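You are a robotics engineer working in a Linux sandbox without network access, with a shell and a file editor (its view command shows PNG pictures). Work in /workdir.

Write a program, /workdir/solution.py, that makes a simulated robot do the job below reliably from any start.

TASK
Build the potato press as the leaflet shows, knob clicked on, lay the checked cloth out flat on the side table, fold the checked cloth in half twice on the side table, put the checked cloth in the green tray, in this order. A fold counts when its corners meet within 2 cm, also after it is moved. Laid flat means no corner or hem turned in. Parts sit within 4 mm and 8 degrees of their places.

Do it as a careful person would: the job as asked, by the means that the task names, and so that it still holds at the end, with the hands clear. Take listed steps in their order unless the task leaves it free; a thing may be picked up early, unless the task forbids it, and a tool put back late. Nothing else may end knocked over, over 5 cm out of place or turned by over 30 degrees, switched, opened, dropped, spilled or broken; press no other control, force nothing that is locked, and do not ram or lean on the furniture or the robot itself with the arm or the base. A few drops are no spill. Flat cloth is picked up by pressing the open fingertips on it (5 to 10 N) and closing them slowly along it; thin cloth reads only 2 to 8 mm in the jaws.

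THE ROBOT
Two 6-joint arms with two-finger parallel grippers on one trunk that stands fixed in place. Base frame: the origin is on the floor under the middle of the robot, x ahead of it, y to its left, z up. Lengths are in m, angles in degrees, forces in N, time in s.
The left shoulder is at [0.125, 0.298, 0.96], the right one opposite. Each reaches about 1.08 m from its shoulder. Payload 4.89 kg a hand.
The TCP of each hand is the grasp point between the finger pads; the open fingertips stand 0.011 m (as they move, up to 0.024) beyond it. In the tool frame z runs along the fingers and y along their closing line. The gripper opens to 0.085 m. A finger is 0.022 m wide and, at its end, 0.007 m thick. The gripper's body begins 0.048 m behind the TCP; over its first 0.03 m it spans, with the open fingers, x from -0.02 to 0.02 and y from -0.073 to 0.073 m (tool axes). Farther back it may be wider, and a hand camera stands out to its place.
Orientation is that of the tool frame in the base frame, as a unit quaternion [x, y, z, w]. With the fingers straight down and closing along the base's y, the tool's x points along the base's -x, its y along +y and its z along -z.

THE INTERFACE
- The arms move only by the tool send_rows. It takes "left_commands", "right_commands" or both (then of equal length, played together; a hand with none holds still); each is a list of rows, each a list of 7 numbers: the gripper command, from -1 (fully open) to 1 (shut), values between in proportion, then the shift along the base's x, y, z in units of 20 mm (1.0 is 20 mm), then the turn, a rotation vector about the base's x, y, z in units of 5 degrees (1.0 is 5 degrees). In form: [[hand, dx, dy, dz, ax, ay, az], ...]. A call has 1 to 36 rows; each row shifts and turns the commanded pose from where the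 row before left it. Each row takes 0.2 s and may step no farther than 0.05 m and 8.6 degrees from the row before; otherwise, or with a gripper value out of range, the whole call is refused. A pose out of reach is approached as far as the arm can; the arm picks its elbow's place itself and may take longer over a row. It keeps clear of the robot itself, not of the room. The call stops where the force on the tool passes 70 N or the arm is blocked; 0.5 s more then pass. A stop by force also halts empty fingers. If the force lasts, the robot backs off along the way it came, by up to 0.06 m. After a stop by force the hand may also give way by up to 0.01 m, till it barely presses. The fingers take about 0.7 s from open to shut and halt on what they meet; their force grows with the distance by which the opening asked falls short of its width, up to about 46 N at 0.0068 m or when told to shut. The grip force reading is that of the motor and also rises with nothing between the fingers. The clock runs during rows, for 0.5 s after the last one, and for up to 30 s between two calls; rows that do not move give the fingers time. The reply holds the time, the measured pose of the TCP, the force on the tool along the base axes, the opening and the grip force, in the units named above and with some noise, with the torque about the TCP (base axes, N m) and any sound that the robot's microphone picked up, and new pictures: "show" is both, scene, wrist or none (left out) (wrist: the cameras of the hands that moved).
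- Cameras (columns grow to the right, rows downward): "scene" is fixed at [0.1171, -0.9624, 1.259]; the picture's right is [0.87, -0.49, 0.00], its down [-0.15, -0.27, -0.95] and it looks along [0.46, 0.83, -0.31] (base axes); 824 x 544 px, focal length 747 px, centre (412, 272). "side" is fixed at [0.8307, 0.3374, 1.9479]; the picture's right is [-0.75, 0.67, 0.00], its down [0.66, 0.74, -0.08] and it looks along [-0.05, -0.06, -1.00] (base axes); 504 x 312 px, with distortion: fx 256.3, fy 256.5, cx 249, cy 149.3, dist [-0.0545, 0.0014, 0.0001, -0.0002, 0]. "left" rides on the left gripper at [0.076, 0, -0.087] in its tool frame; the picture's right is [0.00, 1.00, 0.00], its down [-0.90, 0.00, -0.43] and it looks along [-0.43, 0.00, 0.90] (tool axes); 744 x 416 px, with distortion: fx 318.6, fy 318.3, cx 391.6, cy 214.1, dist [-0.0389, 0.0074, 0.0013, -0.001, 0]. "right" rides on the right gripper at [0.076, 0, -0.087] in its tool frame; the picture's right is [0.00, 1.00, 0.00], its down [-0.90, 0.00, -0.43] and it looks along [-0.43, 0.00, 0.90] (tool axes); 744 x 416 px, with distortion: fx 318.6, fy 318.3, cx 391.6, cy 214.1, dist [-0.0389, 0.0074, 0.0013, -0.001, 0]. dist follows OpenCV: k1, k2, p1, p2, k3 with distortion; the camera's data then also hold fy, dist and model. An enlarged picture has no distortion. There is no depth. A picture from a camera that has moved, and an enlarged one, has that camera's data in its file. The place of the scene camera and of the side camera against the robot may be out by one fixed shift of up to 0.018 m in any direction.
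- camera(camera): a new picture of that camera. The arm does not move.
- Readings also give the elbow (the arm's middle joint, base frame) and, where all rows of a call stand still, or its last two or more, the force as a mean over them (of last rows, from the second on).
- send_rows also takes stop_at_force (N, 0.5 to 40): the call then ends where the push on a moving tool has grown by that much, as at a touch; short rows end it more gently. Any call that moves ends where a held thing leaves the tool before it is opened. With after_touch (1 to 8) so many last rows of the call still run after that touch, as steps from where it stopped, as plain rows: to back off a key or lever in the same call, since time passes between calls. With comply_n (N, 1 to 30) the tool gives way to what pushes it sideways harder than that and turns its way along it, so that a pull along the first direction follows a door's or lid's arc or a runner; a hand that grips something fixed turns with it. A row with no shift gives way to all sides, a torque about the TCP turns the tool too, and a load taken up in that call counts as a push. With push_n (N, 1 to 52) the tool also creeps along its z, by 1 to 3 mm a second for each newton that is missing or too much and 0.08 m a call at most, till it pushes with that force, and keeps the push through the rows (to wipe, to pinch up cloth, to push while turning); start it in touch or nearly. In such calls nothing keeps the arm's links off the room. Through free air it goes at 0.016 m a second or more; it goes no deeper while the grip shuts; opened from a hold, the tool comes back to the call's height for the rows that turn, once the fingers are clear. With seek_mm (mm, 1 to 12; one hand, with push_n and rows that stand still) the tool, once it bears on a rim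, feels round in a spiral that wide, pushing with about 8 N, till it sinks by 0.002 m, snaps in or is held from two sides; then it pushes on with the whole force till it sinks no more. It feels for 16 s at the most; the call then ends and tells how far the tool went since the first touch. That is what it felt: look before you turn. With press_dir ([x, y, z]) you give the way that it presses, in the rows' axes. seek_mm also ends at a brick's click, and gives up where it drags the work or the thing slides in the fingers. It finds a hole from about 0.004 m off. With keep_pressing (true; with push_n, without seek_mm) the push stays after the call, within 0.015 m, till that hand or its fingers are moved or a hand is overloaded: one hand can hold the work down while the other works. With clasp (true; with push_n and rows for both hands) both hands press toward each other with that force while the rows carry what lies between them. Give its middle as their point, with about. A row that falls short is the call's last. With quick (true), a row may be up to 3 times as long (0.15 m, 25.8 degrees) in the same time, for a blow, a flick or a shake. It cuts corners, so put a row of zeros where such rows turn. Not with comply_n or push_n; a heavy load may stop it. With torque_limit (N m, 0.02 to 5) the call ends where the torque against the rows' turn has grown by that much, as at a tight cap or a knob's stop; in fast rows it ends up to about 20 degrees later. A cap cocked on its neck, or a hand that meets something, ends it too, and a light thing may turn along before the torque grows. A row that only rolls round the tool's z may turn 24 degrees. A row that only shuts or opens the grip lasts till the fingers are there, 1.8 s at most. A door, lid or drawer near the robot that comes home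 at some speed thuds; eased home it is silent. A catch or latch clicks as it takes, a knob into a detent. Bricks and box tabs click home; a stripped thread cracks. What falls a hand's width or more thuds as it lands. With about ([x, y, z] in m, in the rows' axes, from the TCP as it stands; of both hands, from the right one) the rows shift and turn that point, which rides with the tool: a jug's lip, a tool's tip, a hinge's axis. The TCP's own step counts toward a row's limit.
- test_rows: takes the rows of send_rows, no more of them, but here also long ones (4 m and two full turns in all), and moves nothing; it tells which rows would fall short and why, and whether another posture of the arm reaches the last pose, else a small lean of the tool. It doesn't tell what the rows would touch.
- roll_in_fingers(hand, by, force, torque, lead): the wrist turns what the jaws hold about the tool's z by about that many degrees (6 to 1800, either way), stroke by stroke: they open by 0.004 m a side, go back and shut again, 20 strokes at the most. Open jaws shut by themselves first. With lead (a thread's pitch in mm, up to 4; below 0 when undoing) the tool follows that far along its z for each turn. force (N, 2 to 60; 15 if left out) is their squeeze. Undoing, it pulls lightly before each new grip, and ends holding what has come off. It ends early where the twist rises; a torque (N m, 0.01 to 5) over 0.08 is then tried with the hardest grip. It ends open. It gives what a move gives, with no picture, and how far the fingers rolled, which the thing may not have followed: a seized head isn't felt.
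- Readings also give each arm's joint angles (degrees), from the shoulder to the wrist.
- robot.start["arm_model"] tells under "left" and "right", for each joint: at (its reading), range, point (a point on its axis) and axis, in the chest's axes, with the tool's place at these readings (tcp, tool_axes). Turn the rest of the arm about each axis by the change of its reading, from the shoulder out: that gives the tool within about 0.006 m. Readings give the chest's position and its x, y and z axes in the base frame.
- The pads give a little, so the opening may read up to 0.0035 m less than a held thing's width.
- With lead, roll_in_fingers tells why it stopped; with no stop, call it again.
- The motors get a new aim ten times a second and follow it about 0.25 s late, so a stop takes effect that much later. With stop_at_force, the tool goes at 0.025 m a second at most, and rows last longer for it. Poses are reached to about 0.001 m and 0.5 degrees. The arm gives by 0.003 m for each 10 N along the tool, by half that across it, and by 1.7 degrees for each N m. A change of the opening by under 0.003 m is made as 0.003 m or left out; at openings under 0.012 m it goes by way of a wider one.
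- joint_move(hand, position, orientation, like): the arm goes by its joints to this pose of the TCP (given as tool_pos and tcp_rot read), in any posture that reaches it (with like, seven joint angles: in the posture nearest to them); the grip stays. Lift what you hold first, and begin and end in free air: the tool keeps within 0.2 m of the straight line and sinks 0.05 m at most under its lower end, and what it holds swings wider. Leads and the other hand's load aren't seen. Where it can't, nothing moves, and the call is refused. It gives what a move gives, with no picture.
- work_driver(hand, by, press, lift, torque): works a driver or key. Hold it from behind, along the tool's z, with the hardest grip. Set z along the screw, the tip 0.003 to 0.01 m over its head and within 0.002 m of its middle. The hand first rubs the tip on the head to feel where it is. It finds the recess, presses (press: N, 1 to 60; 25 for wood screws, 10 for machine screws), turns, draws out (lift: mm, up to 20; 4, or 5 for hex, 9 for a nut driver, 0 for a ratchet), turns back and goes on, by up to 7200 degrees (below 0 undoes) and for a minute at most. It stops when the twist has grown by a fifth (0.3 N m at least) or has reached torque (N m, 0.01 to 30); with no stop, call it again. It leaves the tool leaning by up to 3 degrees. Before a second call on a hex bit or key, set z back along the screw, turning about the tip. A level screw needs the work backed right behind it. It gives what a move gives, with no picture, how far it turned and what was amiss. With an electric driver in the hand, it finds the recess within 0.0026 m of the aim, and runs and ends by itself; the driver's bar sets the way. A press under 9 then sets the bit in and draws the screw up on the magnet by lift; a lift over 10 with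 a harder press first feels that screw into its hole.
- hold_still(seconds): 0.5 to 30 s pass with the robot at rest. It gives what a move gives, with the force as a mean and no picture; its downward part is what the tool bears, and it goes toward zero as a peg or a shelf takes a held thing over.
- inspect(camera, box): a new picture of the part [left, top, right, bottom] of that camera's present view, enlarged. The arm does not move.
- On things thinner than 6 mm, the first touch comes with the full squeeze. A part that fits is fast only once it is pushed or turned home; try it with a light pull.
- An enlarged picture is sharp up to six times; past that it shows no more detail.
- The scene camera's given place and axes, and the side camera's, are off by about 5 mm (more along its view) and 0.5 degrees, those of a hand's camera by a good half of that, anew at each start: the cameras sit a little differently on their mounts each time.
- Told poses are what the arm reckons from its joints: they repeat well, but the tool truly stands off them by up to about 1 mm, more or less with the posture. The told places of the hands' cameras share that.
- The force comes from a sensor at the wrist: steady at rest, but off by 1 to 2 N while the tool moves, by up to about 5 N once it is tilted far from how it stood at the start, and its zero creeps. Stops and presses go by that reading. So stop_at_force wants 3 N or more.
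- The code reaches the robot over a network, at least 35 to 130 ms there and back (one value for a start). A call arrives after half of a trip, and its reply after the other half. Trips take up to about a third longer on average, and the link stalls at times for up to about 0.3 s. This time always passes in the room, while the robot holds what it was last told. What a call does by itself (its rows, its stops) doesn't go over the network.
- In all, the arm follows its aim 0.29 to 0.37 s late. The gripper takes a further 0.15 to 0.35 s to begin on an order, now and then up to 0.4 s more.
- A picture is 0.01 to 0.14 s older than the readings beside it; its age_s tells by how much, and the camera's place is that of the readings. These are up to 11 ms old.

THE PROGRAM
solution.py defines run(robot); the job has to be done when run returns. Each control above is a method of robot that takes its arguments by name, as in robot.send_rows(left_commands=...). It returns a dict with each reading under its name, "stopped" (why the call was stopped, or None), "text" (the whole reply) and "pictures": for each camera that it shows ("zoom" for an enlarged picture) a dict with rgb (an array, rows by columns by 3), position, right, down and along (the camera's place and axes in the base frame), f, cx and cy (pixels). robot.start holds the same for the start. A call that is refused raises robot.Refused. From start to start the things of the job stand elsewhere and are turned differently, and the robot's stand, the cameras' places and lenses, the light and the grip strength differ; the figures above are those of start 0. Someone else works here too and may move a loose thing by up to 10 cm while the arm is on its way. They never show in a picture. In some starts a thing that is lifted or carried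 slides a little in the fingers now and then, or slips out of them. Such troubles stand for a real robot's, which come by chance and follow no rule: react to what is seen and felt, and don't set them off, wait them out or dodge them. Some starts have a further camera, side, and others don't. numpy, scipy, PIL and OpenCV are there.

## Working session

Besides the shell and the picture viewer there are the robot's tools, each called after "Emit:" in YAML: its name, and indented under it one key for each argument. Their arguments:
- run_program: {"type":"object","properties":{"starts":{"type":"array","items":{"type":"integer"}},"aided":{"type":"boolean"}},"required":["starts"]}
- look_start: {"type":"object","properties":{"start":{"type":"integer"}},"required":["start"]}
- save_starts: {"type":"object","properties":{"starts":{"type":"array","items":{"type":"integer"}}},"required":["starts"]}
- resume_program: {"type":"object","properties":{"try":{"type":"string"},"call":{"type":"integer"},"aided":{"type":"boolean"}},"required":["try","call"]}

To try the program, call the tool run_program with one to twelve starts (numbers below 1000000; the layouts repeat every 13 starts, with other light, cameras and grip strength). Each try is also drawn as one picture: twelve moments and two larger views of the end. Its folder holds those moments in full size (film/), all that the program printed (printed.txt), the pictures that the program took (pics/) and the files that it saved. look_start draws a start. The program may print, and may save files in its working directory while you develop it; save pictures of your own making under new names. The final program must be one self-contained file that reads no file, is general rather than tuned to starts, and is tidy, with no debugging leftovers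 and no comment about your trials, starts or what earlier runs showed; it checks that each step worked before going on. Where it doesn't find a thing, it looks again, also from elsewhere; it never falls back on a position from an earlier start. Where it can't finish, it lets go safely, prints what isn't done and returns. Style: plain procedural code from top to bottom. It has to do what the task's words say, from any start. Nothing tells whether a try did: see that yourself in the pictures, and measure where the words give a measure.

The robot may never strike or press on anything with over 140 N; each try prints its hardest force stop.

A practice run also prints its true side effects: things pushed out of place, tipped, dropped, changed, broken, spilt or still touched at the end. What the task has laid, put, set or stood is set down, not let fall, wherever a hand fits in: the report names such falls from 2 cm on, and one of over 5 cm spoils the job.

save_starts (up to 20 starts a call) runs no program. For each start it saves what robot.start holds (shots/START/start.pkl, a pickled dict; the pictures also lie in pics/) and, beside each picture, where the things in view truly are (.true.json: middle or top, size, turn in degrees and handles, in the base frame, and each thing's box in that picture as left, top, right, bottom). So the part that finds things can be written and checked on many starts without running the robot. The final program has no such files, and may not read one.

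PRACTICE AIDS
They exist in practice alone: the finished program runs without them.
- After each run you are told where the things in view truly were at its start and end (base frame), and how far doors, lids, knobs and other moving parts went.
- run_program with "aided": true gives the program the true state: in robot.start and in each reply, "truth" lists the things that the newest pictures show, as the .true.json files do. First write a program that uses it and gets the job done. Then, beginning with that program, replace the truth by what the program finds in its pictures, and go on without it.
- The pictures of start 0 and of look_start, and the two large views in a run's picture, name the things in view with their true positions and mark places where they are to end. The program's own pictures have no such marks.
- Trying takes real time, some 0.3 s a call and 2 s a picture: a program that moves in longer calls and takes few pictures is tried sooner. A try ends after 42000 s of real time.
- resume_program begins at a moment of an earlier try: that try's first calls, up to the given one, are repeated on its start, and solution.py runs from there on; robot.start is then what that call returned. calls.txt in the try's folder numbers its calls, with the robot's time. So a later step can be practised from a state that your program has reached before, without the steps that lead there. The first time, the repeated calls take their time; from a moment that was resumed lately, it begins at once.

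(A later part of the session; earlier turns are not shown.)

Emit:
run_program:
  starts: [50,0,2,4,5,6,7,9,10,11,12,21]
  aided: true

```text
start 50: the program ran to its end; ended at 8 s after 69 calls; force stops 0; side effects: none; picture: runs/009_start50/film.png
truly, at the start (base frame, m): press beaker middle [0.678, 0.304, 0.777], turned 115.0 degrees; press sieve middle [0.895, 0.58, 0.775], turned 109.0 degrees; press plunger middle [0.684, 0.686, 0.789], turned -166.0 degrees; guide lid middle [0.745, 0.504, 0.751], turned -92.0 degrees; press knob middle [0.765, 0.403, 0.755], turned -91.0 degrees; checked cloth middle [0.868, 0.136, 0.762], its own corners [[0.776, 0.176, 0.741], [0.844, 0.078, 0.741], [0.947, 0.069, 0.741], [0.884, 0.293, 0.741]], 30% lying open; side table top [0.895, 0.2, 0.74], turned -90.0 degrees; cloth tray top [0.838, -0.102, 0.744], turned -120.0 degrees; green tray middle [0.838, -0.102, 0.752], turned -120.0 degrees
truly, at the end (base frame, m): press beaker middle [0.678, 0.304, 0.777], turned 115.0 degrees; press sieve middle [0.895, 0.58, 0.775], turned 109.0 degrees; press plunger middle [0.684, 0.686, 0.789], turned -166.0 degrees; guide lid middle [0.745, 0.504, 0.751], turned -92.0 degrees; press knob middle [0.765, 0.403, 0.755], turned -91.0 degrees; checked cloth middle [0.868, 0.136, 0.762], its own corners [[0.776, 0.176, 0.741], [0.844, 0.078, 0.741], [0.947, 0.069, 0.741], [0.884, 0.293, 0.741]], 30% lying open; side table top [0.895, 0.2, 0.74], turned -90.0 degrees; cloth tray top [0.838, -0.102, 0.744], turned -120.0 degrees; green tray middle [0.838, -0.102, 0.752], turned -120.0 degrees

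start 0: the program ran to its end; ended at 128 s after 98 calls; force stops 0; side effects: none; picture: runs/009_start0/film.png
truly, at the start (base frame, m): press beaker middle [0.871, 0.436, 0.777], turned 27.0 degrees; press sieve middle [0.883, 0.665, 0.775], turned -50.0 degrees; press plunger middle [0.741, 0.639, 0.789], turned 76.0 degrees; guide lid middle [0.746, 0.454, 0.751], turned -90.0 degrees; press knob middle [0.671, 0.362, 0.755], turned -75.0 degrees; checked cloth middle [0.858, 0.165, 0.759], its own corners [[0.773, 0.204, 0.749], [0.833, 0.106, 0.741], [0.955, 0.112, 0.741], [0.897, 0.312, 0.741]], 28% lying open; side table top [0.895, 0.2, 0.74], turned -90.0 degrees; cloth tray top [0.909, -0.182, 0.744], turned -58.0 degrees
truly, at the end (base frame, m): press beaker middle [0.872, 0.436, 0.777], turned 27.0 degrees; press sieve middle [0.873, 0.437, 0.805], turned -82.0 degrees; press plunger middle [0.874, 0.437, 0.822], turned 67.0 degrees; guide lid middle [0.875, 0.437, 0.845], turned -150.0 degrees; press knob middle [0.948, 0.473, 0.758], turned -125.0 degrees; checked cloth middle [0.858, 0.165, 0.759], its own corners [[0.773, 0.204, 0.749], [0.833, 0.106, 0.741], [0.955, 0.112, 0.741], [0.897, 0.312, 0.741]], 28% lying open; side table top [0.895, 0.2, 0.74], turned -90.0 degrees; cloth tray top [0.909, -0.182, 0.744], turned -58.0 degrees; potato press leaflet middle [1.078, 0.602, 0.873], turned -89.0 degrees
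truly, parts that move: door lever turns from 0 (shut) to 40 (open) degrees: -0 at the start, -0 to -0 on the way, -0 at the end

start 2: the program ran to its end; ended at 135 s after 100 calls; force stops 0; side effects: none; picture: runs/009_start2/film.png
truly, at the start (base frame, m): press beaker middle [0.781, 0.367, 0.777], turned -83.0 degrees; press sieve middle [0.876, 0.505, 0.775], turned -29.0 degrees; press plunger middle [0.739, 0.72, 0.789], turned -128.0 degrees; guide lid middle [0.718, 0.555, 0.751], turned -119.0 degrees; press knob middle [0.642, 0.39, 0.755], turned -62.0 degrees; checked cloth middle [0.922, 0.186, 0.76], its own corners [[0.837, 0.208, 0.761], [0.894, 0.136, 0.741], [1.01, 0.121, 0.741], [0.974, 0.35, 0.741]], 29% lying open; side table top [0.895, 0.2, 0.74], turned -90.0 degrees; cloth tray top [0.865, -0.165, 0.744], turned -71.0 degrees; green tray middle [0.865, -0.165, 0.752], turned -71.0 degrees
truly, at the end (base frame, m): press beaker middle [0.777, 0.375, 0.777], turned -93.0 degrees; press sieve middle [0.776, 0.377, 0.805], turned -45.0 degrees; press plunger middle [0.776, 0.378, 0.822], turned -146.0 degrees; guide lid middle [0.776, 0.378, 0.845], turned -139.0 degrees; press knob middle [0.774, 0.385, 0.879], turned -94.0 degrees; checked cloth middle [0.922, 0.186, 0.76], its own corners [[0.837, 0.208, 0.761], [0.894, 0.136, 0.741], [1.01, 0.121, 0.741], [0.974, 0.35, 0.741]], 29% lying open; side table top [0.895, 0.2, 0.74], turned -90.0 degrees; cloth tray top [0.865, -0.165, 0.744], turned -71.0 degrees; potato press leaflet middle [1.084, 0.605, 0.873], turned -90.0 degrees; green tray middle [0.865, -0.165, 0.752], turned -71.0 degrees
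truly, parts that move: door lever turns from 0 (shut) to 40 (open) degrees: -0 at the start, -0 to -0 on the way, -0 at the end

start 4: the program ran to its end; ended at 52 s after 46 calls; force stops 0; side effects: none; picture: runs/009_start4/film.png
truly, at the start (base frame, m): press beaker middle [0.765, 0.409, 0.777], turned 36.0 degrees; press sieve middle [0.895, 0.638, 0.775], turned -49.0 degrees; press plunger middle [0.773, 0.607, 0.789], turned 89.0 degrees; guide lid middle [0.663, 0.624, 0.751], turned -162.0 degrees; press knob middle [0.652, 0.451, 0.755], turned 24.0 degrees; checked cloth middle [0.819, 0.182, 0.76], its own corners [[0.744, 0.226, 0.741], [0.78, 0.135, 0.741], [0.916, 0.113, 0.741], [0.9, 0.333, 0.741]], 31% lying open; side table top [0.895, 0.2, 0.74], turned -90.0 degrees; cloth tray top [0.889, -0.061, 0.744], turned -97.0 degrees; door lever middle [0.489, 0.972, 1.021], turned to -0.0 degrees (shut 0.0, open 40.0); green tray middle [0.889, -0.061, 0.752], turned -97.0 degrees
truly, at the end (base frame, m): press beaker middle [0.765, 0.409, 0.777], turned 36.0 degrees; press sieve middle [0.866, 0.605, 0.775], turned -48.0 degrees; press plunger middle [0.744, 0.588, 0.789], turned 89.0 degrees; guide lid middle [0.663, 0.624, 0.751], turned -162.0 degrees; press knob middle [0.652, 0.451, 0.755], turned 24.0 degrees; checked cloth middle [0.819, 0.182, 0.76], its own corners [[0.744, 0.226, 0.741], [0.78, 0.135, 0.741], [0.916, 0.113, 0.741], [0.9, 0.333, 0.741]], 31% lying open; side table top [0.895, 0.2, 0.74], turned -90.0 degrees; cloth tray top [0.889, -0.061, 0.744], turned -97.0 degrees; green tray middle [0.889, -0.061, 0.752], turned -97.0 degrees
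truly, parts that move: door lever turns from 0 (shut) to 40 (open) degrees: -0 at the start, -0 to -0 on the way, -0 at the end

start 5: the program ran to its end; ended at 110 s after 98 calls; force stops 0; side effects: none; picture: runs/009_start5/film.png
truly, at the start (base frame, m): press beaker middle [0.765, 0.416, 0.777], turned -2.0 degrees; press sieve middle [0.872, 0.634, 0.775], turned -108.0 degrees; press plunger middle [0.683, 0.685, 0.789], turned -19.0 degrees; guide lid middle [0.737, 0.556, 0.751], turned -87.0 degrees; press knob middle [0.665, 0.354, 0.755], turned -13.0 degrees; checked cloth middle [0.857, 0.148, 0.759], its own corners [[0.764, 0.157, 0.75], [0.812, 0.087, 0.741], [0.938, 0.07, 0.741], [0.903, 0.309, 0.741]], 28% lying open; side table top [0.895, 0.2, 0.74], turned -90.0 degrees; cloth tray top [0.894, -0.114, 0.744], turned -99.0 degrees
truly, at the end (base frame, m): press beaker middle [0.767, 0.416, 0.777], turned -4.0 degrees; press sieve middle [0.769, 0.416, 0.805], turned -145.0 degrees; press plunger middle [0.771, 0.417, 0.822], turned -53.0 degrees; guide lid middle [0.771, 0.417, 0.845], turned -122.0 degrees; press knob middle [0.771, 0.417, 0.873], turned -91.0 degrees; checked cloth middle [0.857, 0.148, 0.759], its own corners [[0.764, 0.157, 0.75], [0.812, 0.087, 0.741], [0.938, 0.07, 0.741], [0.903, 0.309, 0.741]], 28% lying open; side table top [0.895, 0.2, 0.74], turned -90.0 degrees; cloth tray top [0.894, -0.114, 0.744], turned -99.0 degrees; potato press leaflet middle [1.073, 0.53, 0.873], turned -90.0 degrees

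start 6: the program ran to its end; ended at 125 s after 98 calls; force stops 0; side effects: none; picture: runs/009_start6/film.png
truly, at the start (base frame, m): press beaker middle [0.797, 0.457, 0.777], turned -80.0 degrees; press sieve middle [0.877, 0.641, 0.775], turned -85.0 degrees; press plunger middle [0.697, 0.701, 0.789], turned 137.0 degrees; guide lid middle [0.657, 0.551, 0.751], turned -46.0 degrees; press knob middle [0.67, 0.332, 0.755], turned -8.0 degrees; checked cloth middle [0.827, 0.215, 0.76], its own corners [[0.733, 0.242, 0.746], [0.798, 0.165, 0.741], [0.935, 0.163, 0.741], [0.826, 0.347, 0.741]], 27% lying open; side table top [0.895, 0.25, 0.74], turned -90.0 degrees; cloth tray top [0.792, -0.116, 0.744], turned -65.0 degrees
truly, at the end (base frame, m): press beaker middle [0.797, 0.457, 0.777], turned -81.0 degrees; press sieve middle [0.799, 0.457, 0.805], turned -114.0 degrees; press plunger middle [0.798, 0.456, 0.822], turned 132.0 degrees; guide lid middle [0.799, 0.456, 0.845], turned -61.0 degrees; press knob middle [0.877, 0.482, 0.755], turned 52.0 degrees; checked cloth middle [0.827, 0.215, 0.76], its own corners [[0.733, 0.242, 0.746], [0.798, 0.165, 0.741], [0.935, 0.163, 0.741], [0.826, 0.347, 0.741]], 27% lying open; side table top [0.895, 0.25, 0.74], turned -90.0 degrees; cloth tray top [0.792, -0.116, 0.744], turned -65.0 degrees; potato press leaflet middle [1.084, 0.655, 0.873], turned -90.0 degrees
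truly, parts that move: door lever turns from 0 (shut) to 40 (open) degrees: -0 at the start, -0 to -0 on the way, -0 at the end

start 7: the program ran to its end; ended at 129 s after 104 calls; force stops 0; side effects: none; picture: runs/009_start7/film.png
truly, at the start (base frame, m): press beaker middle [0.867, 0.447, 0.777], turned -80.0 degrees; press sieve middle [0.904, 0.587, 0.775], turned -84.0 degrees; press plunger middle [0.79, 0.657, 0.789], turned -11.0 degrees; guide lid middle [0.74, 0.393, 0.751], turned 11.0 degrees; press knob middle [0.657, 0.511, 0.755], turned 64.0 degrees; checked cloth middle [0.847, 0.15, 0.765], its own corners [[0.778, 0.184, 0.741], [0.834, 0.091, 0.741], [0.926, 0.085, 0.741], [0.846, 0.266, 0.764]], 18% lying open; cloth tray top [0.826, -0.07, 0.744], turned -104.0 degrees; green tray middle [0.826, -0.07, 0.752], turned -104.0 degrees
truly, at the end (base frame, m): press beaker middle [0.865, 0.447, 0.777], turned -82.0 degrees; press sieve middle [0.866, 0.448, 0.805], turned -177.0 degrees; press plunger middle [0.867, 0.448, 0.822], turned -24.0 degrees; guide lid middle [0.868, 0.448, 0.845], turned -47.0 degrees; press knob middle [0.867, 0.447, 0.874], turned 29.0 degrees; checked cloth middle [0.847, 0.15, 0.765], its own corners [[0.778, 0.184, 0.741], [0.834, 0.091, 0.741], [0.926, 0.085, 0.741], [0.846, 0.266, 0.764]], 18% lying open; side table top [0.895, 0.2, 0.74], turned -90.0 degrees; cloth tray top [0.826, -0.07, 0.744], turned -104.0 degrees; potato press leaflet middle [1.084, 0.605, 0.873], turned -90.0 degrees; green tray middle [0.826, -0.07, 0.752], turned -104.0 degrees
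truly, parts that move: door lever turns from 0 (shut) to 40 (open) degrees: -0 at the start, -0 to -0 on the way, -0 at the end

start 9: the program ran to its end; ended at 120 s after 98 calls; force stops 0; side effects: none; picture: runs/009_start9/film.png
truly, at the start (base frame, m): press beaker middle [0.878, 0.494, 0.777], turned -58.0 degrees; press sieve middle [0.882, 0.663, 0.775], turned -1.0 degrees; press plunger middle [0.745, 0.585, 0.789], turned -90.0 degrees; guide lid middle [0.708, 0.346, 0.751], turned 179.0 degrees; press knob middle [0.666, 0.676, 0.755], turned -113.0 degrees; checked cloth middle [0.828, 0.141, 0.762], its own corners [[0.738, 0.175, 0.748], [0.795, 0.091, 0.741], [0.908, 0.054, 0.741], [0.908, 0.291, 0.741]], 31% lying open; side table top [0.895, 0.2, 0.74], turned -90.0 degrees; cloth tray top [0.839, -0.081, 0.744], turned -94.0 degrees; green tray middle [0.839, -0.081, 0.752], turned -94.0 degrees
truly, at the end (base frame, m): press beaker middle [0.879, 0.494, 0.777], turned -58.0 degrees; press sieve middle [0.879, 0.493, 0.805], turned -30.0 degrees; press plunger middle [0.879, 0.492, 0.822], turned -144.0 degrees; guide lid middle [0.879, 0.491, 0.845], turned 166.0 degrees; press knob middle [0.902, 0.306, 0.755], turned 103.0 degrees; checked cloth middle [0.828, 0.141, 0.762], its own corners [[0.738, 0.175, 0.747], [0.795, 0.091, 0.741], [0.908, 0.054, 0.741], [0.909, 0.29, 0.741]], 31% lying open; side table top [0.895, 0.2, 0.74], turned -90.0 degrees; cloth tray top [0.839, -0.081, 0.744], turned -94.0 degrees; potato press leaflet middle [1.074, 0.603, 0.873], turned -91.0 degrees; green tray middle [0.839, -0.081, 0.752], turned -94.0 degrees
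truly, parts that move: door lever turns from 0 (shut) to 40 (open) degrees: -0 at the start, -0 to -0 on the way, -0 at the end

start 10: the program ran to its end; ended at 116 s after 98 calls; force stops 0; side effects: none; picture: runs/009_start10/film.png
truly, at the start (base frame, m): press beaker middle [0.886, 0.443, 0.777], turned -88.0 degrees; press sieve middle [0.908, 0.598, 0.775], turned -135.0 degrees; press plunger middle [0.776, 0.543, 0.789], turned -99.0 degrees; guide lid middle [0.714, 0.41, 0.751], turned -15.0 degrees; press knob middle [0.66, 0.645, 0.755], turned -79.0 degrees; checked cloth middle [0.907, 0.173, 0.76], its own corners [[0.812, 0.186, 0.741], [0.896, 0.115, 0.741], [1.013, 0.124, 0.741], [0.911, 0.348, 0.741]], 35% lying open; side table top [0.895, 0.2, 0.74], turned -90.0 degrees; cloth tray top [0.891, -0.086, 0.744], turned -99.0 degrees
truly, at the end (base frame, m): press beaker middle [0.888, 0.443, 0.777], turned -90.0 degrees; press sieve middle [0.89, 0.442, 0.805], turned 176.0 degrees; press plunger middle [0.89, 0.442, 0.822], turned -71.0 degrees; guide lid middle [0.89, 0.442, 0.845], turned -40.0 degrees; press knob middle [1.0, 0.222, 0.756], turned -85.0 degrees; checked cloth middle [0.908, 0.172, 0.759], its own corners [[0.812, 0.186, 0.741], [0.896, 0.115, 0.741], [1.013, 0.123, 0.741], [0.918, 0.347, 0.741]], 35% lying open; side table top [0.895, 0.2, 0.74], turned -90.0 degrees; cloth tray top [0.891, -0.086, 0.744], turned -99.0 degrees; potato press leaflet middle [1.084, 0.605, 0.873], turned -90.0 degrees
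truly, parts that move: door lever turns from 0 (shut) to 40 (open) degrees: -0 at the start, -0 to -0 on the way, -0 at the end

start 11: the program ran to its end; ended at 49 s after 46 calls; force stops 0; side effects: none; picture: runs/009_start11/film.png
truly, at the start (base frame, m): press beaker middle [0.678, 0.304, 0.777], turned 115.0 degrees; press sieve middle [0.895, 0.58, 0.775], turned 109.0 degrees; press plunger middle [0.684, 0.686, 0.789], turned -166.0 degrees; guide lid middle [0.745, 0.504, 0.751], turned -92.0 degrees; press knob middle [0.765, 0.403, 0.755], turned -91.0 degrees; checked cloth middle [0.868, 0.136, 0.762], its own corners [[0.776, 0.176, 0.741], [0.844, 0.078, 0.741], [0.947, 0.069, 0.741], [0.884, 0.293, 0.741]], 30% lying open; side table top [0.895, 0.2, 0.74], turned -90.0 degrees; cloth tray top [0.838, -0.102, 0.744], turned -120.0 degrees; green tray middle [0.838, -0.102, 0.752], turned -120.0 degrees
truly, at the end (base frame, m): press beaker middle [0.679, 0.306, 0.777], turned 114.0 degrees; press sieve middle [0.68, 0.308, 0.805], turned 70.0 degrees; press plunger middle [0.643, 0.648, 0.789], turned -168.0 degrees; guide lid middle [0.745, 0.504, 0.751], turned -92.0 degrees; press knob middle [0.765, 0.403, 0.755], turned -91.0 degrees; checked cloth middle [0.868, 0.136, 0.762], its own corners [[0.776, 0.176, 0.741], [0.844, 0.078, 0.741], [0.947, 0.069, 0.741], [0.884, 0.293, 0.741]], 30% lying open; side table top [0.895, 0.2, 0.74], turned -90.0 degrees; cloth tray top [0.838, -0.102, 0.744], turned -120.0 degrees; green tray middle [0.838, -0.102, 0.752], turned -120.0 degrees
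truly, parts that move: door lever turns from 0 (shut) to 40 (open) degrees: -0 at the start, -0 to -0 on the way, -0 at the end

start 12: the program ran to its end; ended at 118 s after 98 calls; force stops 0; side effects: none; picture: runs/009_start12/film.png
truly, at the start (base frame, m): press beaker middle [0.874, 0.477, 0.777], turned -55.0 degrees; press sieve middle [0.862, 0.625, 0.775], turned -125.0 degrees; press plunger middle [0.718, 0.646, 0.789], turned -44.0 degrees; guide lid middle [0.717, 0.504, 0.751], turned -90.0 degrees; press knob middle [0.673, 0.352, 0.755], turned 111.0 degrees; checked cloth middle [0.818, 0.135, 0.766], its own corners [[0.751, 0.177, 0.748], [0.785, 0.082, 0.741], [0.913, 0.059, 0.744], [0.792, 0.207, 0.78]], 19% lying open; side table top [0.895, 0.2, 0.74], turned -90.0 degrees; cloth tray top [0.925, -0.111, 0.744], turned -69.0 degrees
truly, at the end (base frame, m): press beaker middle [0.873, 0.477, 0.777], turned -56.0 degrees; press sieve middle [0.875, 0.476, 0.805], turned -139.0 degrees; press plunger middle [0.875, 0.474, 0.822], turned -52.0 degrees; guide lid middle [0.875, 0.475, 0.845], turned -104.0 degrees; press knob middle [0.875, 0.475, 0.874], turned 73.0 degrees; checked cloth middle [0.818, 0.135, 0.766], its own corners [[0.751, 0.177, 0.748], [0.785, 0.082, 0.741], [0.913, 0.059, 0.744], [0.792, 0.207, 0.78]], 19% lying open; side table top [0.895, 0.2, 0.74], turned -90.0 degrees; cloth tray top [0.925, -0.111, 0.744], turned -69.0 degrees; potato press leaflet middle [1.074, 0.608, 0.873], turned -89.0 degrees
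truly, parts that move: door lever turns from 0 (shut) to 40 (open) degrees: -0 at the start, -0 to -0 on the way, -0 at the end

start 21: the program ran to its end; ended at 130 s after 104 calls; force stops 0; side effects: none; picture: runs/009_start21/film.png
truly, at the start (base frame, m): press beaker middle [0.9, 0.45, 0.777], turned -45.0 degrees; press sieve middle [0.899, 0.63, 0.775], turned -164.0 degrees; press plunger middle [0.696, 0.642, 0.789], turned 173.0 degrees; guide lid middle [0.69, 0.422, 0.751], turned 70.0 degrees; press knob middle [0.789, 0.468, 0.755], turned 10.0 degrees; checked cloth middle [0.862, 0.168, 0.761], its own corners [[0.777, 0.213, 0.752], [0.827, 0.123, 0.741], [0.923, 0.07, 0.741], [0.964, 0.298, 0.741]], 30% lying open; side table top [0.895, 0.2, 0.74], turned -90.0 degrees; cloth tray top [0.858, -0.165, 0.744], turned -116.0 degrees; green tray middle [0.858, -0.165, 0.752], turned -116.0 degrees
truly, at the end (base frame, m): press beaker middle [0.901, 0.45, 0.777], turned -45.0 degrees; press sieve middle [0.901, 0.452, 0.805], turned 162.0 degrees; press plunger middle [0.902, 0.453, 0.822], turned 159.0 degrees; guide lid middle [0.902, 0.454, 0.845], turned 5.0 degrees; press knob middle [0.902, 0.453, 0.874], turned -46.0 degrees; checked cloth middle [0.862, 0.168, 0.761], its own corners [[0.777, 0.213, 0.752], [0.827, 0.123, 0.741], [0.923, 0.07, 0.741], [0.964, 0.298, 0.741]], 30% lying open; side table top [0.895, 0.2, 0.74], turned -90.0 degrees; cloth tray top [0.858, -0.165, 0.744], turned -116.0 degrees; potato press leaflet middle [1.084, 0.605, 0.873], turned -90.0 degrees; green tray middle [0.858, -0.165, 0.752], turned -116.0 degrees
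truly, parts that move: door lever turns from 0 (shut) to 40 (open) degrees: -0 at the start, -0 to -0 on the way, -0 at the end
```

```bash
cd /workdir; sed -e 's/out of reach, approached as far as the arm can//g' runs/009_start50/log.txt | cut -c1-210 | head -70
```

```text
PAIR [0.7, 0.15, 0.745] 0 0 0 every row is in reach
PAIR [0.7, 0.15, 0.745] 0 10 10 left hand would fall short: row 12 (row 12: the arm would meet the other arm; short by 0.004 m and 0.0 degrees; another posture of the arm reaches the last pose)
PAIR [0.7, 0.15, 0.745] 0 18 18 left hand would fall short: row 1 (row 1: the arm would meet the other arm; short by 0.023 m and 6.0 degrees; another posture of the arm reaches the last pose) | right hand would
PAIR [0.7, 0.15, 0.745] 0 0 25 every row is in reach
PAIR [0.7, 0.15, 0.745] 30 0 0 every row is in reach
PAIR [0.7, 0.15, 0.745] 30 10 10 every row is in reach
PAIR [0.7, 0.15, 0.745] 30 18 18 every row is in reach
PAIR [0.7, 0.15, 0.745] 30 0 25 every row is in reach
PAIR [0.7, 0.15, 0.745] 60 0 0 every row is in reach
PAIR [0.7, 0.15, 0.745] 60 10 10 every row is in reach
PAIR [0.7, 0.15, 0.745] 60 18 18 every row is in reach
PAIR [0.7, 0.15, 0.745] 60 0 25 every row is in reach
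PAIR [0.7, 0.15, 0.745] 90 0 0 every row is in reach
PAIR [0.7, 0.15, 0.745] 90 10 10 every row is in reach
PAIR [0.7, 0.15, 0.745] 90 18 18 every row is in reach
PAIR [0.7, 0.15, 0.745] 90 0 25 every row is in reach
PAIR [0.7, 0.15, 0.745] 135 0 0 every row is in reach
PAIR [0.7, 0.15, 0.745] 135 10 10 every row is in reach
PAIR [0.7, 0.15, 0.745] 135 18 18 every row is in reach
PAIR [0.7, 0.15, 0.745] 135 0 25 every row is in reach
PAIR [0.55, 0.12, 0.9] 0 0 0 every row is in reach
PAIR [0.55, 0.12, 0.9] 0 10 10 every row is in reach
PAIR [0.55, 0.12, 0.9] 0 18 18 left hand would fall short: row 1 (row 1: the arm would meet the other arm; short by 0.013 m and 5.0 degrees; another posture of the arm reaches the last pose) | right hand would 
PAIR [0.55, 0.12, 0.9] 0 0 25 every row is in reach
PAIR [0.55, 0.12, 0.9] 30 0 0 left hand would fall short: row 11 (row 11: the arm would meet the other arm; short by 0.004 m and 0.0 degrees; another posture of the arm reaches the last pose)
PAIR [0.55, 0.12, 0.9] 30 10 10 every row is in reach
PAIR [0.55, 0.12, 0.9] 30 18 18 every row is in reach
PAIR [0.55, 0.12, 0.9] 30 0 25 every row is in reach
PAIR [0.55, 0.12, 0.9] 60 0 0 every row is in reach
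PAIR [0.55, 0.12, 0.9] 60 10 10 every row is in reach
PAIR [0.55, 0.12, 0.9] 60 18 18 every row is in reach
PAIR [0.55, 0.12, 0.9] 60 0 25 every row is in reach
PAIR [0.55, 0.12, 0.9] 90 0 0 every row is in reach
PAIR [0.55, 0.12, 0.9] 90 10 10 every row is in reach
PAIR [0.55, 0.12, 0.9] 90 18 18 every row is in reach
PAIR [0.55, 0.12, 0.9] 90 0 25 every row is in reach
PAIR [0.55, 0.12, 0.9] 135 0 0 every row is in reach
PAIR [0.55, 0.12, 0.9] 135 10 10 every row is in reach
PAIR [0.55, 0.12, 0.9] 135 18 18 every row is in reach
PAIR [0.55, 0.12, 0.9] 135 0 25 every row is in reach
PAIR [0.86, -0.12, 0.76] 0 0 0 every row is in reach
PAIR [0.86, -0.12, 0.76] 0 10 10 left hand would fall short: row 1 (row 1: joint 3 at its end (1 is at the shoulder); short by 0.005 m and 1.0 degrees; another posture of the arm reaches the last pose)
PAIR [0.86, -0.12, 0.76] 0 18 18 left hand would fall short: row 1 (row 1: joint 3 at its end (1 is at the shoulder); short by 0.019 m and 3.0 degrees; another posture of the arm reaches the last pose)
PAIR [0.86, -0.12, 0.76] 0 0 25 every row is in reach
PAIR [0.86, -0.12, 0.76] 30 0 0 every row is in reach
PAIR [0.86, -0.12, 0.76] 30 10 10 every row is in reach
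PAIR [0.86, -0.12, 0.76] 30 18 18 every row is in reach
PAIR [0.86, -0.12, 0.76] 30 0 25 every row is in reach
PAIR [0.86, -0.12, 0.76] 60 0 0 every row is in reach
PAIR [0.86, -0.12, 0.76] 60 10 10 every row is in reach
PAIR [0.86, -0.12, 0.76] 60 18 18 every row is in reach
PAIR [0.86, -0.12, 0.76] 60 0 25 every row is in reach
PAIR [0.86, -0.12, 0.76] 90 0 0 every row is in reach
PAIR [0.86, -0.12, 0.76] 90 10 10 every row is in reach
PAIR [0.86, -0.12, 0.76] 90 18 18 every row is in reach
PAIR [0.86, -0.12, 0.76] 90 0 25 every row is in reach
PAIR [0.86, -0.12, 0.76] 135 0 0 every row is in reach
PAIR [0.86, -0.12, 0.76] 135 10 10 every row is in reach
PAIR [0.86, -0.12, 0.76] 135 18 18 every row is in reach
PAIR [0.86, -0.12, 0.76] 135 0 25 every row is in reach
LOW left 0.55 0.05 every row is in reach
LOW left 0.597 0.05 every row is in reach
LOW left 0.55 0.2 left hand would fall short: row 11, 12, 13 (row 11: joint 4 at its end (1 is at the shoulder); short by 0.005 m and 8.0 degrees; another posture of the arm reaches the last pose)
LOW left 0.597 0.2 left hand would fall short: row 12, 13 (row 12: joint 4 at its end (1 is at the shoulder); short by 0.004 m and 7.0 degrees; another posture of the arm reaches the last pose)
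LOW right 0.55 0.05 every row is in reach
LOW right 0.597 0.05 every row is in reach
LOW right 0.55 0.2 every row is in reach
LOW right 0.597 0.2 every row is in reach
```

```bash
cd /workdir && grep -vE "^start|lifted|hover" runs/009_start7/log.txt | sed -e "s/(//g;s/)//g;s/'//g" | cut -c1-330 | head -50
```

```text
sieve gripped t 24.9 [0.9039 0.5869 0.8063] F [ 0.5 -0.7  1.2] w 0.0799 48.6 [beaker, [0.867, 0.447, 0.777], 0, sieve, [0.904, 0.587, 0.775], 0, plunger, [0.79, 0.657, 0.789], 0, lid, [0.74, 0.393, 0.751], 0, knob, [0.657, 0.511, 0.755], 0]
sieve near t 29.4 [0.8777 0.3882 0.9214] F [ 0.1  0.3 -1.8] w 0.0799 48.9 [beaker, [0.867, 0.447, 0.777], 0, sieve, [0.878, 0.388, 0.89], 0, plunger, [0.79, 0.657, 0.789], 0, lid, [0.74, 0.393, 0.751], 0, knob, [0.657, 0.511, 0.755], 0]
off [ 0.0003 -0.0002]
stopped stopped in row 13 left hand: the force on the tool changed by as much as was asked; the commanded pose now lies on the rows line, as far along as the tool got
    ["left joints allow a turn about the tools z of: [80.0, -260.0]", "stopped in row 13 left hand: the force on the tool changed by as much as was asked; the commanded pose now lies on the rows line, as far along as the tool got"]
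sieve down, rise 0.0302 t 35.1 [0.8666 0.4473 0.8362] F [ 0.4 -0.7  1.3] w 0.0799 48.7 [beaker, [0.867, 0.447, 0.777], 0, sieve, [0.866, 0.448, 0.805], 0, plunger, [0.79, 0.657, 0.789], 0, lid, [0.74, 0.393, 0.751], 0, knob, [0.657, 0.511, 0.755], 0]
sieve done t 37.6 [0.8663 0.4474 0.8862] F [ 0.3  0.  -0.4] w 0.0853 0.0 [beaker, [0.867, 0.447, 0.777], 0, sieve, [0.866, 0.448, 0.805], 0, plunger, [0.79, 0.657, 0.789], 0, lid, [0.74, 0.393, 0.751], 0, knob, [0.657, 0.511, 0.755], 0]
MOVED at B plunger [0.79  0.657] [0.837 0.623]
plunger gripped t 52.5 [0.8383 0.6214 0.8239] F [ 0.9 -0.3  0.1] w 0.0175 49.9 [beaker, [0.867, 0.447, 0.777], 0, sieve, [0.866, 0.448, 0.805], 0, plunger, [0.837, 0.622, 0.789], 0, lid, [0.74, 0.393, 0.751], 0, knob, [0.657, 0.511, 0.755], 0]
plunger near t 56.1 [0.8777 0.3879 0.9634] F [ 0.7  0.5 -0.6] w 0.0175 50.4 [beaker, [0.867, 0.447, 0.777], 0, sieve, [0.866, 0.448, 0.805], 0, plunger, [0.877, 0.389, 0.929], 1, lid, [0.74, 0.393, 0.751], 0, knob, [0.657, 0.511, 0.755], 0]
off [-0.0007  0.0011]
stopped stopped in row 18 left hand: the force on the tool changed by as much as was asked; the commanded pose now lies on the rows line, as far along as the tool got
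    ["left joints allow a turn about the tools z of: [80.0, -260.0]", "stopped in row 18 left hand: the force on the tool changed by as much as was asked; the commanded pose now lies on the rows line, as far along as the tool got"]
plunger down, rise 0.0330 t 61.7 [0.865  0.4491 0.857 ] F [-0.3 -0.7  1.7] w 0.0175 50.1 [beaker, [0.865, 0.447, 0.777], 0, sieve, [0.865, 0.449, 0.805], 0, plunger, [0.865, 0.45, 0.822], 0, lid, [0.74, 0.393, 0.751], 0, knob, [0.657, 0.511, 0.755], 0]
plunger done t 64.5 [0.865  0.4493 0.9071] F [ 0.1 -0.3 -0.4] w 0.0316 0.0 [beaker, [0.865, 0.447, 0.777], 0, sieve, [0.865, 0.449, 0.805], 0, plunger, [0.865, 0.45, 0.822], 0, lid, [0.74, 0.393, 0.751], 0, knob, [0.657, 0.511, 0.755], 0]
lid gripped t 74.6 [0.7399 0.3933 0.7755] F [0.4 0.6 0.8] w 0.0343 48.9 [beaker, [0.865, 0.447, 0.777], 0, sieve, [0.865, 0.449, 0.805], 0, plunger, [0.865, 0.45, 0.822], 0, lid, [0.74, 0.394, 0.751], 0, knob, [0.657, 0.511, 0.755], 0]
lid near t 79.0 [0.8754 0.3877 0.9447] F [ 0.6  0.  -0.4] w 0.0343 48.6 [beaker, [0.865, 0.447, 0.777], 0, sieve, [0.865, 0.449, 0.805], 0, plunger, [0.865, 0.45, 0.822], 0, lid, [0.875, 0.388, 0.921], 0, knob, [0.657, 0.511, 0.755], 0]
off [-0.0004  0.0003]
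stopped stopped in row 11 left hand: the force on the tool changed by as much as was asked; the commanded pose now lies on the rows line, as far along as the tool got
    ["left joints allow a turn about the tools z of: [80.0, -260.0]", "stopped in row 11 left hand: the force on the tool changed by as much as was asked; the commanded pose now lies on the rows line, as far along as the tool got"]
lid down, rise 0.0939 t 83.4 [0.8644 0.4504 0.8694] F [0.  0.  0.9] w 0.0343 48.8 [beaker, [0.865, 0.447, 0.777], 0, sieve, [0.865, 0.449, 0.805], 0, plunger, [0.864, 0.45, 0.822], 0, lid, [0.864, 0.451, 0.845], 0, knob, [0.657, 0.511, 0.755], 0]
lid done t 86.2 [0.8633 0.451  0.9194] F [ 0.5 -0.1 -0.9] w 0.0481 0.0 [beaker, [0.865, 0.447, 0.777], 0, sieve, [0.865, 0.449, 0.805], 0, plunger, [0.864, 0.45, 0.822], 0, lid, [0.864, 0.451, 0.845], 0, knob, [0.657, 0.511, 0.755], 0]
knob gripped t 95.7 [0.657  0.5116 0.7725] F [-0.1 -0.3  0.4] w 0.0397 49.0 [beaker, [0.865, 0.447, 0.777], 0, sieve, [0.865, 0.449, 0.805], 0, plunger, [0.864, 0.45, 0.822], 0, lid, [0.864, 0.451, 0.845], 0, knob, [0.657, 0.511, 0.755], 0]
knob near t 100.3 [0.8751 0.3883 0.9427] F [0.4 0.1 0.3] w 0.0397 48.5 [beaker, [0.865, 0.447, 0.777], 0, sieve, [0.865, 0.449, 0.805], 0, plunger, [0.864, 0.45, 0.822], 0, lid, [0.864, 0.451, 0.845], 0, knob, [0.875, 0.388, 0.925], 0]
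off [-1.e-04 -3.e-04]
stopped stopped in row 6 left hand: the force on the tool changed by as much as was asked; the commanded pose now lies on the rows line, as far along as the tool got
    ["left joints allow a turn about the tools z of: [80.0, -260.0]", "stopped in row 6 left hand: the force on the tool changed by as much as was asked; the commanded pose now lies on the rows line, as far along as the tool got"]
knob down, rise 0.1199 t 104.4 [0.8636 0.4504 0.8919] F [ 0.8 -0.7  1.8] w 0.0397 48.3 [beaker, [0.865, 0.447, 0.777], 0, sieve, [0.865, 0.449, 0.805], 0, plunger, [0.864, 0.45, 0.822], 0, lid, [0.864, 0.451, 0.845], 0, knob, [0.863, 0.45, 0.875], 0]
    ["left joints allow a turn about the tools z of: [80.0, -260.0]", the left tool went since the first touch: [0.0049, -0.0016, 0.0004]]
knob sought, rise 0.1201 t 121.8 [0.8685 0.4491 0.8921] F [-3.   1.4  6.6] w 0.0397 48.1 [beaker, [0.865, 0.447, 0.777], 0, sieve, [0.866, 0.449, 0.805], 0, plunger, [0.867, 0.448, 0.822], 0, lid, [0.867, 0.449, 0.845], 0, knob, [0.868, 0.448, 0.875], 1]
    ["left joints allow a turn about the tools z of: [80.0, -260.0]"]
pulled t 123.6 [0.8693 0.4481 0.9072] F [ 0.1  0.  -0.5] w 0.0397 48.9 [beaker, [0.865, 0.447, 0.777], 0, sieve, [0.866, 0.448, 0.805], 0, plunger, [0.867, 0.448, 0.822], 0, lid, [0.868, 0.448, 0.845], 0, knob, [0.869, 0.447, 0.89], 2]
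back t 125.3 [0.869  0.4483 0.8949] F [-0.2  0.5  0.7] w 0.0397 48.5 [beaker, [0.865, 0.447, 0.777], 0, sieve, [0.866, 0.448, 0.805], 0, plunger, [0.867, 0.448, 0.822], 0, lid, [0.868, 0.448, 0.845], 0, knob, [0.869, 0.447, 0.89], 2]
knob done t 128.0 [0.8692 0.4483 0.9446] F [ 0.3  0.5 -0.1] w 0.0537 0.1 [beaker, [0.865, 0.447, 0.777], 0, sieve, [0.866, 0.448, 0.805], 0, plunger, [0.867, 0.448, 0.822], 0, lid, [0.868, 0.448, 0.845], 0, knob, [0.867, 0.447, 0.874], 0]
end t 128.9 [0.8709 0.4109 0.9732] F [ 0.7  0.5 -0.8] w 0.0537 0.1 [beaker, [0.865, 0.447, 0.777], 0, sieve, [0.866, 0.448, 0.805], 0, plunger, [0.867, 0.448, 0.822], 0, lid, [0.868, 0.448, 0.845], 0, knob, [0.867, 0.447, 0.874], 0]
```

```bash
cd /workdir && for s in 0 2 5 6 9 10 12 21; do echo == $s; grep -A9 "^knob down" runs/009_start$s/log.txt | grep -v "^stopped" | sed -e "s/(//g;s/)//g;s/'//g" -e 's/\[beaker.*plunger/plunger/' -e 's/"left joints allow[^"]*"//' -e 's/stopped in row.*got/STOP/' | grep -vE "^ *\[(, )?(\"?STOP\"?)?\]$" | cut -c1-220 | head -5; done; grep -H -E "MOVED|LOST" runs/009_*/log.txt; for s in 4 11; do tail -7 runs/009_start$s/log.txt | sed -e "s/(//g;s/)//g;s/'//g" | cut -c1-260; done
```

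```text
== 0
knob down, rise 0.1190 t 102.6 [0.8731 0.4371 0.891 ] F [-0.5 -0.1  0.8] w 0.0397 45.5 plunger, [0.873, 0.438, 0.822], 0, lid, [0.873, 0.437, 0.845], 0, knob, [0.873, 0.438, 0.874], 0]
    [, the left tool went since the first touch: [0.0053, 0.0004, 0.0016]]
knob sought, rise 0.1207 t 120.1 [0.8786 0.4374 0.8927] F [-5.8 -0.9  6.3] w 0.0397 45.5 plunger, [0.876, 0.438, 0.823], 3, lid, [0.877, 0.438, 0.847], 2, knob, [0.879, 0.438, 0.876], 1]
pulled t 122.0 [0.8799 0.4379 0.907 ] F [-1.2 -0.4 -1.4] w 0.0397 45.5 plunger, [0.874, 0.437, 0.822], 0, lid, [0.875, 0.437, 0.845], 0, knob, [0.88, 0.439, 0.89], 1]
back t 123.7 [0.8801 0.4377 0.9026] F [-0.3  0.1  0.7] w 0.0397 45.4 plunger, [0.874, 0.437, 0.822], 0, lid, [0.875, 0.437, 0.845], 0, knob, [0.88, 0.439, 0.89], 1]
== 2
knob down, rise 0.1309 t 109.4 [0.7731 0.3791 0.9029] F [-0.4  0.   1. ] w 0.0398 40.6 plunger, [0.775, 0.377, 0.822], 0, lid, [0.775, 0.377, 0.845], 0, knob, [0.773, 0.379, 0.886], 0]
    [, the left tool went since the first touch: [0.0018, 0.0035, 0.0008]]
knob sought, rise 0.1204 t 127.8 [0.7754 0.3818 0.8924] F [-0.2 -3.5  7.8] w 0.0398 41.5 plunger, [0.776, 0.379, 0.823], 2, lid, [0.776, 0.379, 0.846], 2, knob, [0.775, 0.381, 0.875], 3]
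pulled t 129.7 [0.7747 0.3825 0.9077] F [-0.7  1.2 -0.6] w 0.0398 40.7 plunger, [0.776, 0.378, 0.822], 0, lid, [0.776, 0.378, 0.845], 0, knob, [0.775, 0.382, 0.89], 3]
back t 131.2 [0.7749 0.3827 0.9028] F [-0.5  0.7  0.7] w 0.0398 41.2 plunger, [0.776, 0.378, 0.822], 0, lid, [0.776, 0.378, 0.845], 0, knob, [0.775, 0.382, 0.89], 3]
== 5
knob down, rise 0.1313 t 95.6 [0.7743 0.4156 0.9033] F [-0.1  0.1 -0.6] w 0.0396 40.6 plunger, [0.771, 0.416, 0.822], 0, lid, [0.771, 0.415, 0.845], 0, knob, [0.774, 0.416, 0.886], 1]
    [, the left tool went since the first touch: [-0.0027, 0.0013, -0.0127], heard: snap, stopped in row 3 left hand: it sank and bears again, or is held from two sides; the commanded pose is now the measured one]
knob sought, rise 0.1187 t 102.3 [0.7716 0.417  0.8907] F [-2.7 -0.9  3.9] w 0.0396 41.0 plunger, [0.771, 0.417, 0.822], 0, lid, [0.771, 0.417, 0.845], 0, knob, [0.771, 0.417, 0.873], 0]
pulled t 104.2 [0.7721 0.417  0.9073] F [-1.7 -0.1 -2.4] w 0.0396 40.6 plunger, [0.771, 0.417, 0.839], 1, lid, [0.771, 0.417, 0.845], 0, knob, [0.772, 0.417, 0.89], 0]
back t 106.1 [0.7719 0.4167 0.8954] F [-1.  -0.1 -1.2] w 0.0396 40.7 plunger, [0.771, 0.417, 0.839], 1, lid, [0.771, 0.417, 0.845], 0, knob, [0.772, 0.417, 0.89], 0]
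== 6
knob down, rise 0.1194 t 99.9 [0.7991 0.4573 0.8914] F [-0.7  0.8  1.3] w 0.0396 49.8 plunger, [0.799, 0.457, 0.822], 0, lid, [0.799, 0.457, 0.845], 0, knob, [0.799, 0.457, 0.875], 0]
    [, the left tool went since the first touch: [0.0045, -0.0014, 0.0011]]
knob sought, rise 0.1203 t 117.4 [0.8036 0.4557 0.8923] F [-6.3  2.8  8.4] w 0.0396 50.6 plunger, [0.802, 0.456, 0.823], 2, lid, [0.802, 0.456, 0.846], 1, knob, [0.804, 0.456, 0.875], 1]
pulled t 119.3 [0.8053 0.4547 0.9066] F [-0.5  0.1 -0.2] w 0.0396 50.3 plunger, [0.8, 0.456, 0.822], 0, lid, [0.799, 0.456, 0.845], 0, knob, [0.805, 0.455, 0.89], 0]
back t 120.8 [0.8051 0.4546 0.9027] F [-0.7  0.2  0.2] w 0.0396 50.3 plunger, [0.8, 0.456, 0.822], 0, lid, [0.799, 0.456, 0.845], 0, knob, [0.805, 0.455, 0.89], 0]
== 9
knob down, rise 0.1197 t 95.1 [0.8783 0.4942 0.8917] F [-0.3 -0.1  1.7] w 0.0395 42.4 plunger, [0.878, 0.494, 0.822], 0, lid, [0.879, 0.494, 0.845], 0, knob, [0.878, 0.495, 0.875], 1]
    [, the left tool went since the first touch: [0.0014, -0.005, 0.0005]]
knob sought, rise 0.1199 t 112.6 [0.8795 0.4892 0.8919] F [0.9 3.6 7.1] w 0.0395 42.3 plunger, [0.88, 0.491, 0.822], 1, lid, [0.88, 0.492, 0.845], 0, knob, [0.88, 0.49, 0.875], 1]
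pulled t 114.5 [0.8788 0.4873 0.9057] F [-0.3 -0.3 -0.7] w 0.0395 42.4 plunger, [0.879, 0.492, 0.822], 0, lid, [0.879, 0.491, 0.845], 0, knob, [0.879, 0.488, 0.889], 1]
back t 115.9 [0.879  0.4874 0.9029] F [ 0.  -0.3  0.8] w 0.0395 42.2 plunger, [0.879, 0.492, 0.822], 0, lid, [0.879, 0.491, 0.845], 0, knob, [0.879, 0.488, 0.889], 1]
== 10
knob down, rise 0.1198 t 91.7 [0.891  0.4415 0.8918] F [-0.2  1.1  1.8] w 0.0395 47.5 plunger, [0.89, 0.442, 0.822], 0, lid, [0.89, 0.441, 0.845], 0, knob, [0.891, 0.441, 0.875], 0]
    [, the left tool went since the first touch: [0.0043, -0.0025, 0.0013]]
knob sought, rise 0.1208 t 109.1 [0.895  0.4389 0.8928] F [-3.3  4.3  7.7] w 0.0395 47.8 plunger, [0.893, 0.441, 0.823], 2, lid, [0.893, 0.441, 0.847], 2, knob, [0.895, 0.439, 0.876], 1]
pulled t 110.8 [0.8956 0.4368 0.9066] F [-0.2 -0.1  0. ] w 0.0395 47.5 plunger, [0.89, 0.442, 0.822], 0, lid, [0.89, 0.442, 0.845], 0, knob, [0.895, 0.437, 0.89], 1]
back t 112.4 [0.8953 0.4367 0.9031] F [0.1 0.1 1.6] w 0.0395 47.8 plunger, [0.89, 0.442, 0.822], 0, lid, [0.89, 0.442, 0.845], 0, knob, [0.895, 0.437, 0.89], 1]
== 12
knob down, rise 0.1193 t 93.1 [0.8734 0.4776 0.8913] F [0.  0.  1.7] w 0.0397 37.6 plunger, [0.873, 0.478, 0.822], 0, lid, [0.873, 0.478, 0.845], 0, knob, [0.873, 0.478, 0.875], 1]
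    [, the left tool went since the first touch: [0.0026, -0.0034, -0.0001]]
knob sought, rise 0.1189 t 110.5 [0.876  0.4745 0.8909] F [0.1 1.8 7.3] w 0.0397 37.6 plunger, [0.876, 0.475, 0.822], 0, lid, [0.876, 0.476, 0.845], 0, knob, [0.876, 0.475, 0.874], 1]
pulled t 112.4 [0.8756 0.4727 0.9053] F [ 0.1 -0.3 -0.6] w 0.0397 36.9 plunger, [0.875, 0.474, 0.822], 0, lid, [0.875, 0.475, 0.845], 0, knob, [0.875, 0.473, 0.889], 1]
back t 114.2 [0.8757 0.4733 0.8932] F [0.1 0.2 0.2] w 0.0397 37.5 plunger, [0.875, 0.474, 0.822], 0, lid, [0.875, 0.475, 0.845], 0, knob, [0.875, 0.473, 0.889], 1]
== 21
knob down, rise 0.1198 t 104.4 [0.901  0.4502 0.8918] F [0.4 0.1 1.1] w 0.0395 49.3 plunger, [0.901, 0.45, 0.822], 0, lid, [0.901, 0.45, 0.845], 0, knob, [0.901, 0.45, 0.875], 0]
    [, the left tool went since the first touch: [0.0015, 0.0042, 0.0003]]
knob sought, rise 0.1196 t 121.8 [0.9024 0.4545 0.8916] F [-3.6 -2.5  8.2] w 0.0395 49.9 plunger, [0.902, 0.454, 0.822], 1, lid, [0.901, 0.454, 0.845], 0, knob, [0.902, 0.454, 0.875], 0]
pulled t 123.6 [0.9025 0.4559 0.905 ] F [ 0.4  0.2 -0.8] w 0.0395 49.8 plunger, [0.902, 0.453, 0.822], 0, lid, [0.902, 0.454, 0.845], 0, knob, [0.903, 0.456, 0.888], 0]
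back t 125.5 [0.9027 0.4554 0.893 ] F [-0.5 -0.4  0.2] w 0.0395 50.1 plunger, [0.902, 0.453, 0.822], 0, lid, [0.902, 0.454, 0.845], 0, knob, [0.903, 0.456, 0.888], 0]
runs/009_start11/log.txt:LOST plunger
runs/009_start21/log.txt:MOVED at B sieve [0.899 0.63 ] [0.844 0.652]
runs/009_start4/log.txt:LOST plunger
runs/009_start7/log.txt:MOVED at B plunger [0.79  0.657] [0.837 0.623]
plunger gripped t 44.6 [0.7728 0.607  0.8235] F [-0.3  0.5  0.2] w 0.0179 41.1 [beaker, [0.765, 0.409, 0.777], 0, sieve, [0.866, 0.605, 0.775], 0, plunger, [0.773, 0.607, 0.789], 0, lid, [0.663, 0.624, 0.751], 0, knob, [0.652, 0.451, 0.755], 0]
stopped stopped in row 4 left hand: the held thing left the tool; the commanded pose is now the measured one
plunger lifted t 46.2 [0.7726 0.607  0.9441] F [ 0.3  0.2 -0.8] w 0.0 32.5 [beaker, [0.765, 0.409, 0.777], 0, sieve, [0.866, 0.605, 0.775], 0, plunger, [0.744, 0.588, 0.789], 0, lid, [0.663, 0.624, 0.751], 0, knob, [0.652, 0.451, 0.755], 0]
plunger near t 48.4 [0.7751 0.3494 0.9639] F [0.  0.3 0. ] w 0.0 32.7 [beaker, [0.765, 0.409, 0.777], 0, sieve, [0.866, 0.605, 0.775], 0, plunger, [0.744, 0.588, 0.789], 0, lid, [0.663, 0.624, 0.751], 0, knob, [0.652, 0.451, 0.755], 0]
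LOST plunger
    ["left joints allow a turn about the tools z of: [90.0, -260.0]"]
lost t 51.5 [0.73   0.5211 1.1503] F [-0.3 -0.3 -0.2] w 0.0851 0.0 [beaker, [0.765, 0.409, 0.777], 0, sieve, [0.866, 0.605, 0.775], 0, plunger, [0.744, 0.588, 0.789], 0, lid, [0.663, 0.624, 0.751], 0, knob, [0.652, 0.451, 0.755], 0]
plunger gripped t 41.2 [0.6842 0.6857 0.824 ] F [ 0.8 -0.5  1. ] w 0.0177 51.2 [beaker, [0.679, 0.306, 0.777], 0, sieve, [0.68, 0.308, 0.805], 0, plunger, [0.684, 0.686, 0.789], 0, lid, [0.745, 0.504, 0.751], 0, knob, [0.765, 0.403, 0.755], 0]
stopped stopped in row 4 left hand: the held thing left the tool; the commanded pose is now the measured one
plunger lifted t 42.9 [0.6842 0.6861 0.9448] F [0.6 0.  0.2] w 0.0 39.1 [beaker, [0.679, 0.306, 0.777], 0, sieve, [0.68, 0.308, 0.805], 0, plunger, [0.642, 0.648, 0.79], 0, lid, [0.745, 0.504, 0.751], 0, knob, [0.765, 0.403, 0.755], 0]
plunger near t 45.9 [0.6893 0.2467 0.9635] F [1.2 0.  0. ] w 0.0 38.5 [beaker, [0.679, 0.306, 0.777], 0, sieve, [0.68, 0.308, 0.805], 0, plunger, [0.643, 0.648, 0.789], 0, lid, [0.745, 0.504, 0.751], 0, knob, [0.765, 0.403, 0.755], 0]
LOST plunger
    ["left joints allow a turn about the tools z of: [90.0, -250.0]"]
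lost t 49.0 [0.7304 0.5203 1.1498] F [ 1.  -0.2  0.3] w 0.0853 0.2 [beaker, [0.679, 0.306, 0.777], 0, sieve, [0.68, 0.308, 0.805], 0, plunger, [0.643, 0.648, 0.789], 0, lid, [0.745, 0.504, 0.751], 0, knob, [0.765, 0.403, 0.755], 0]
```

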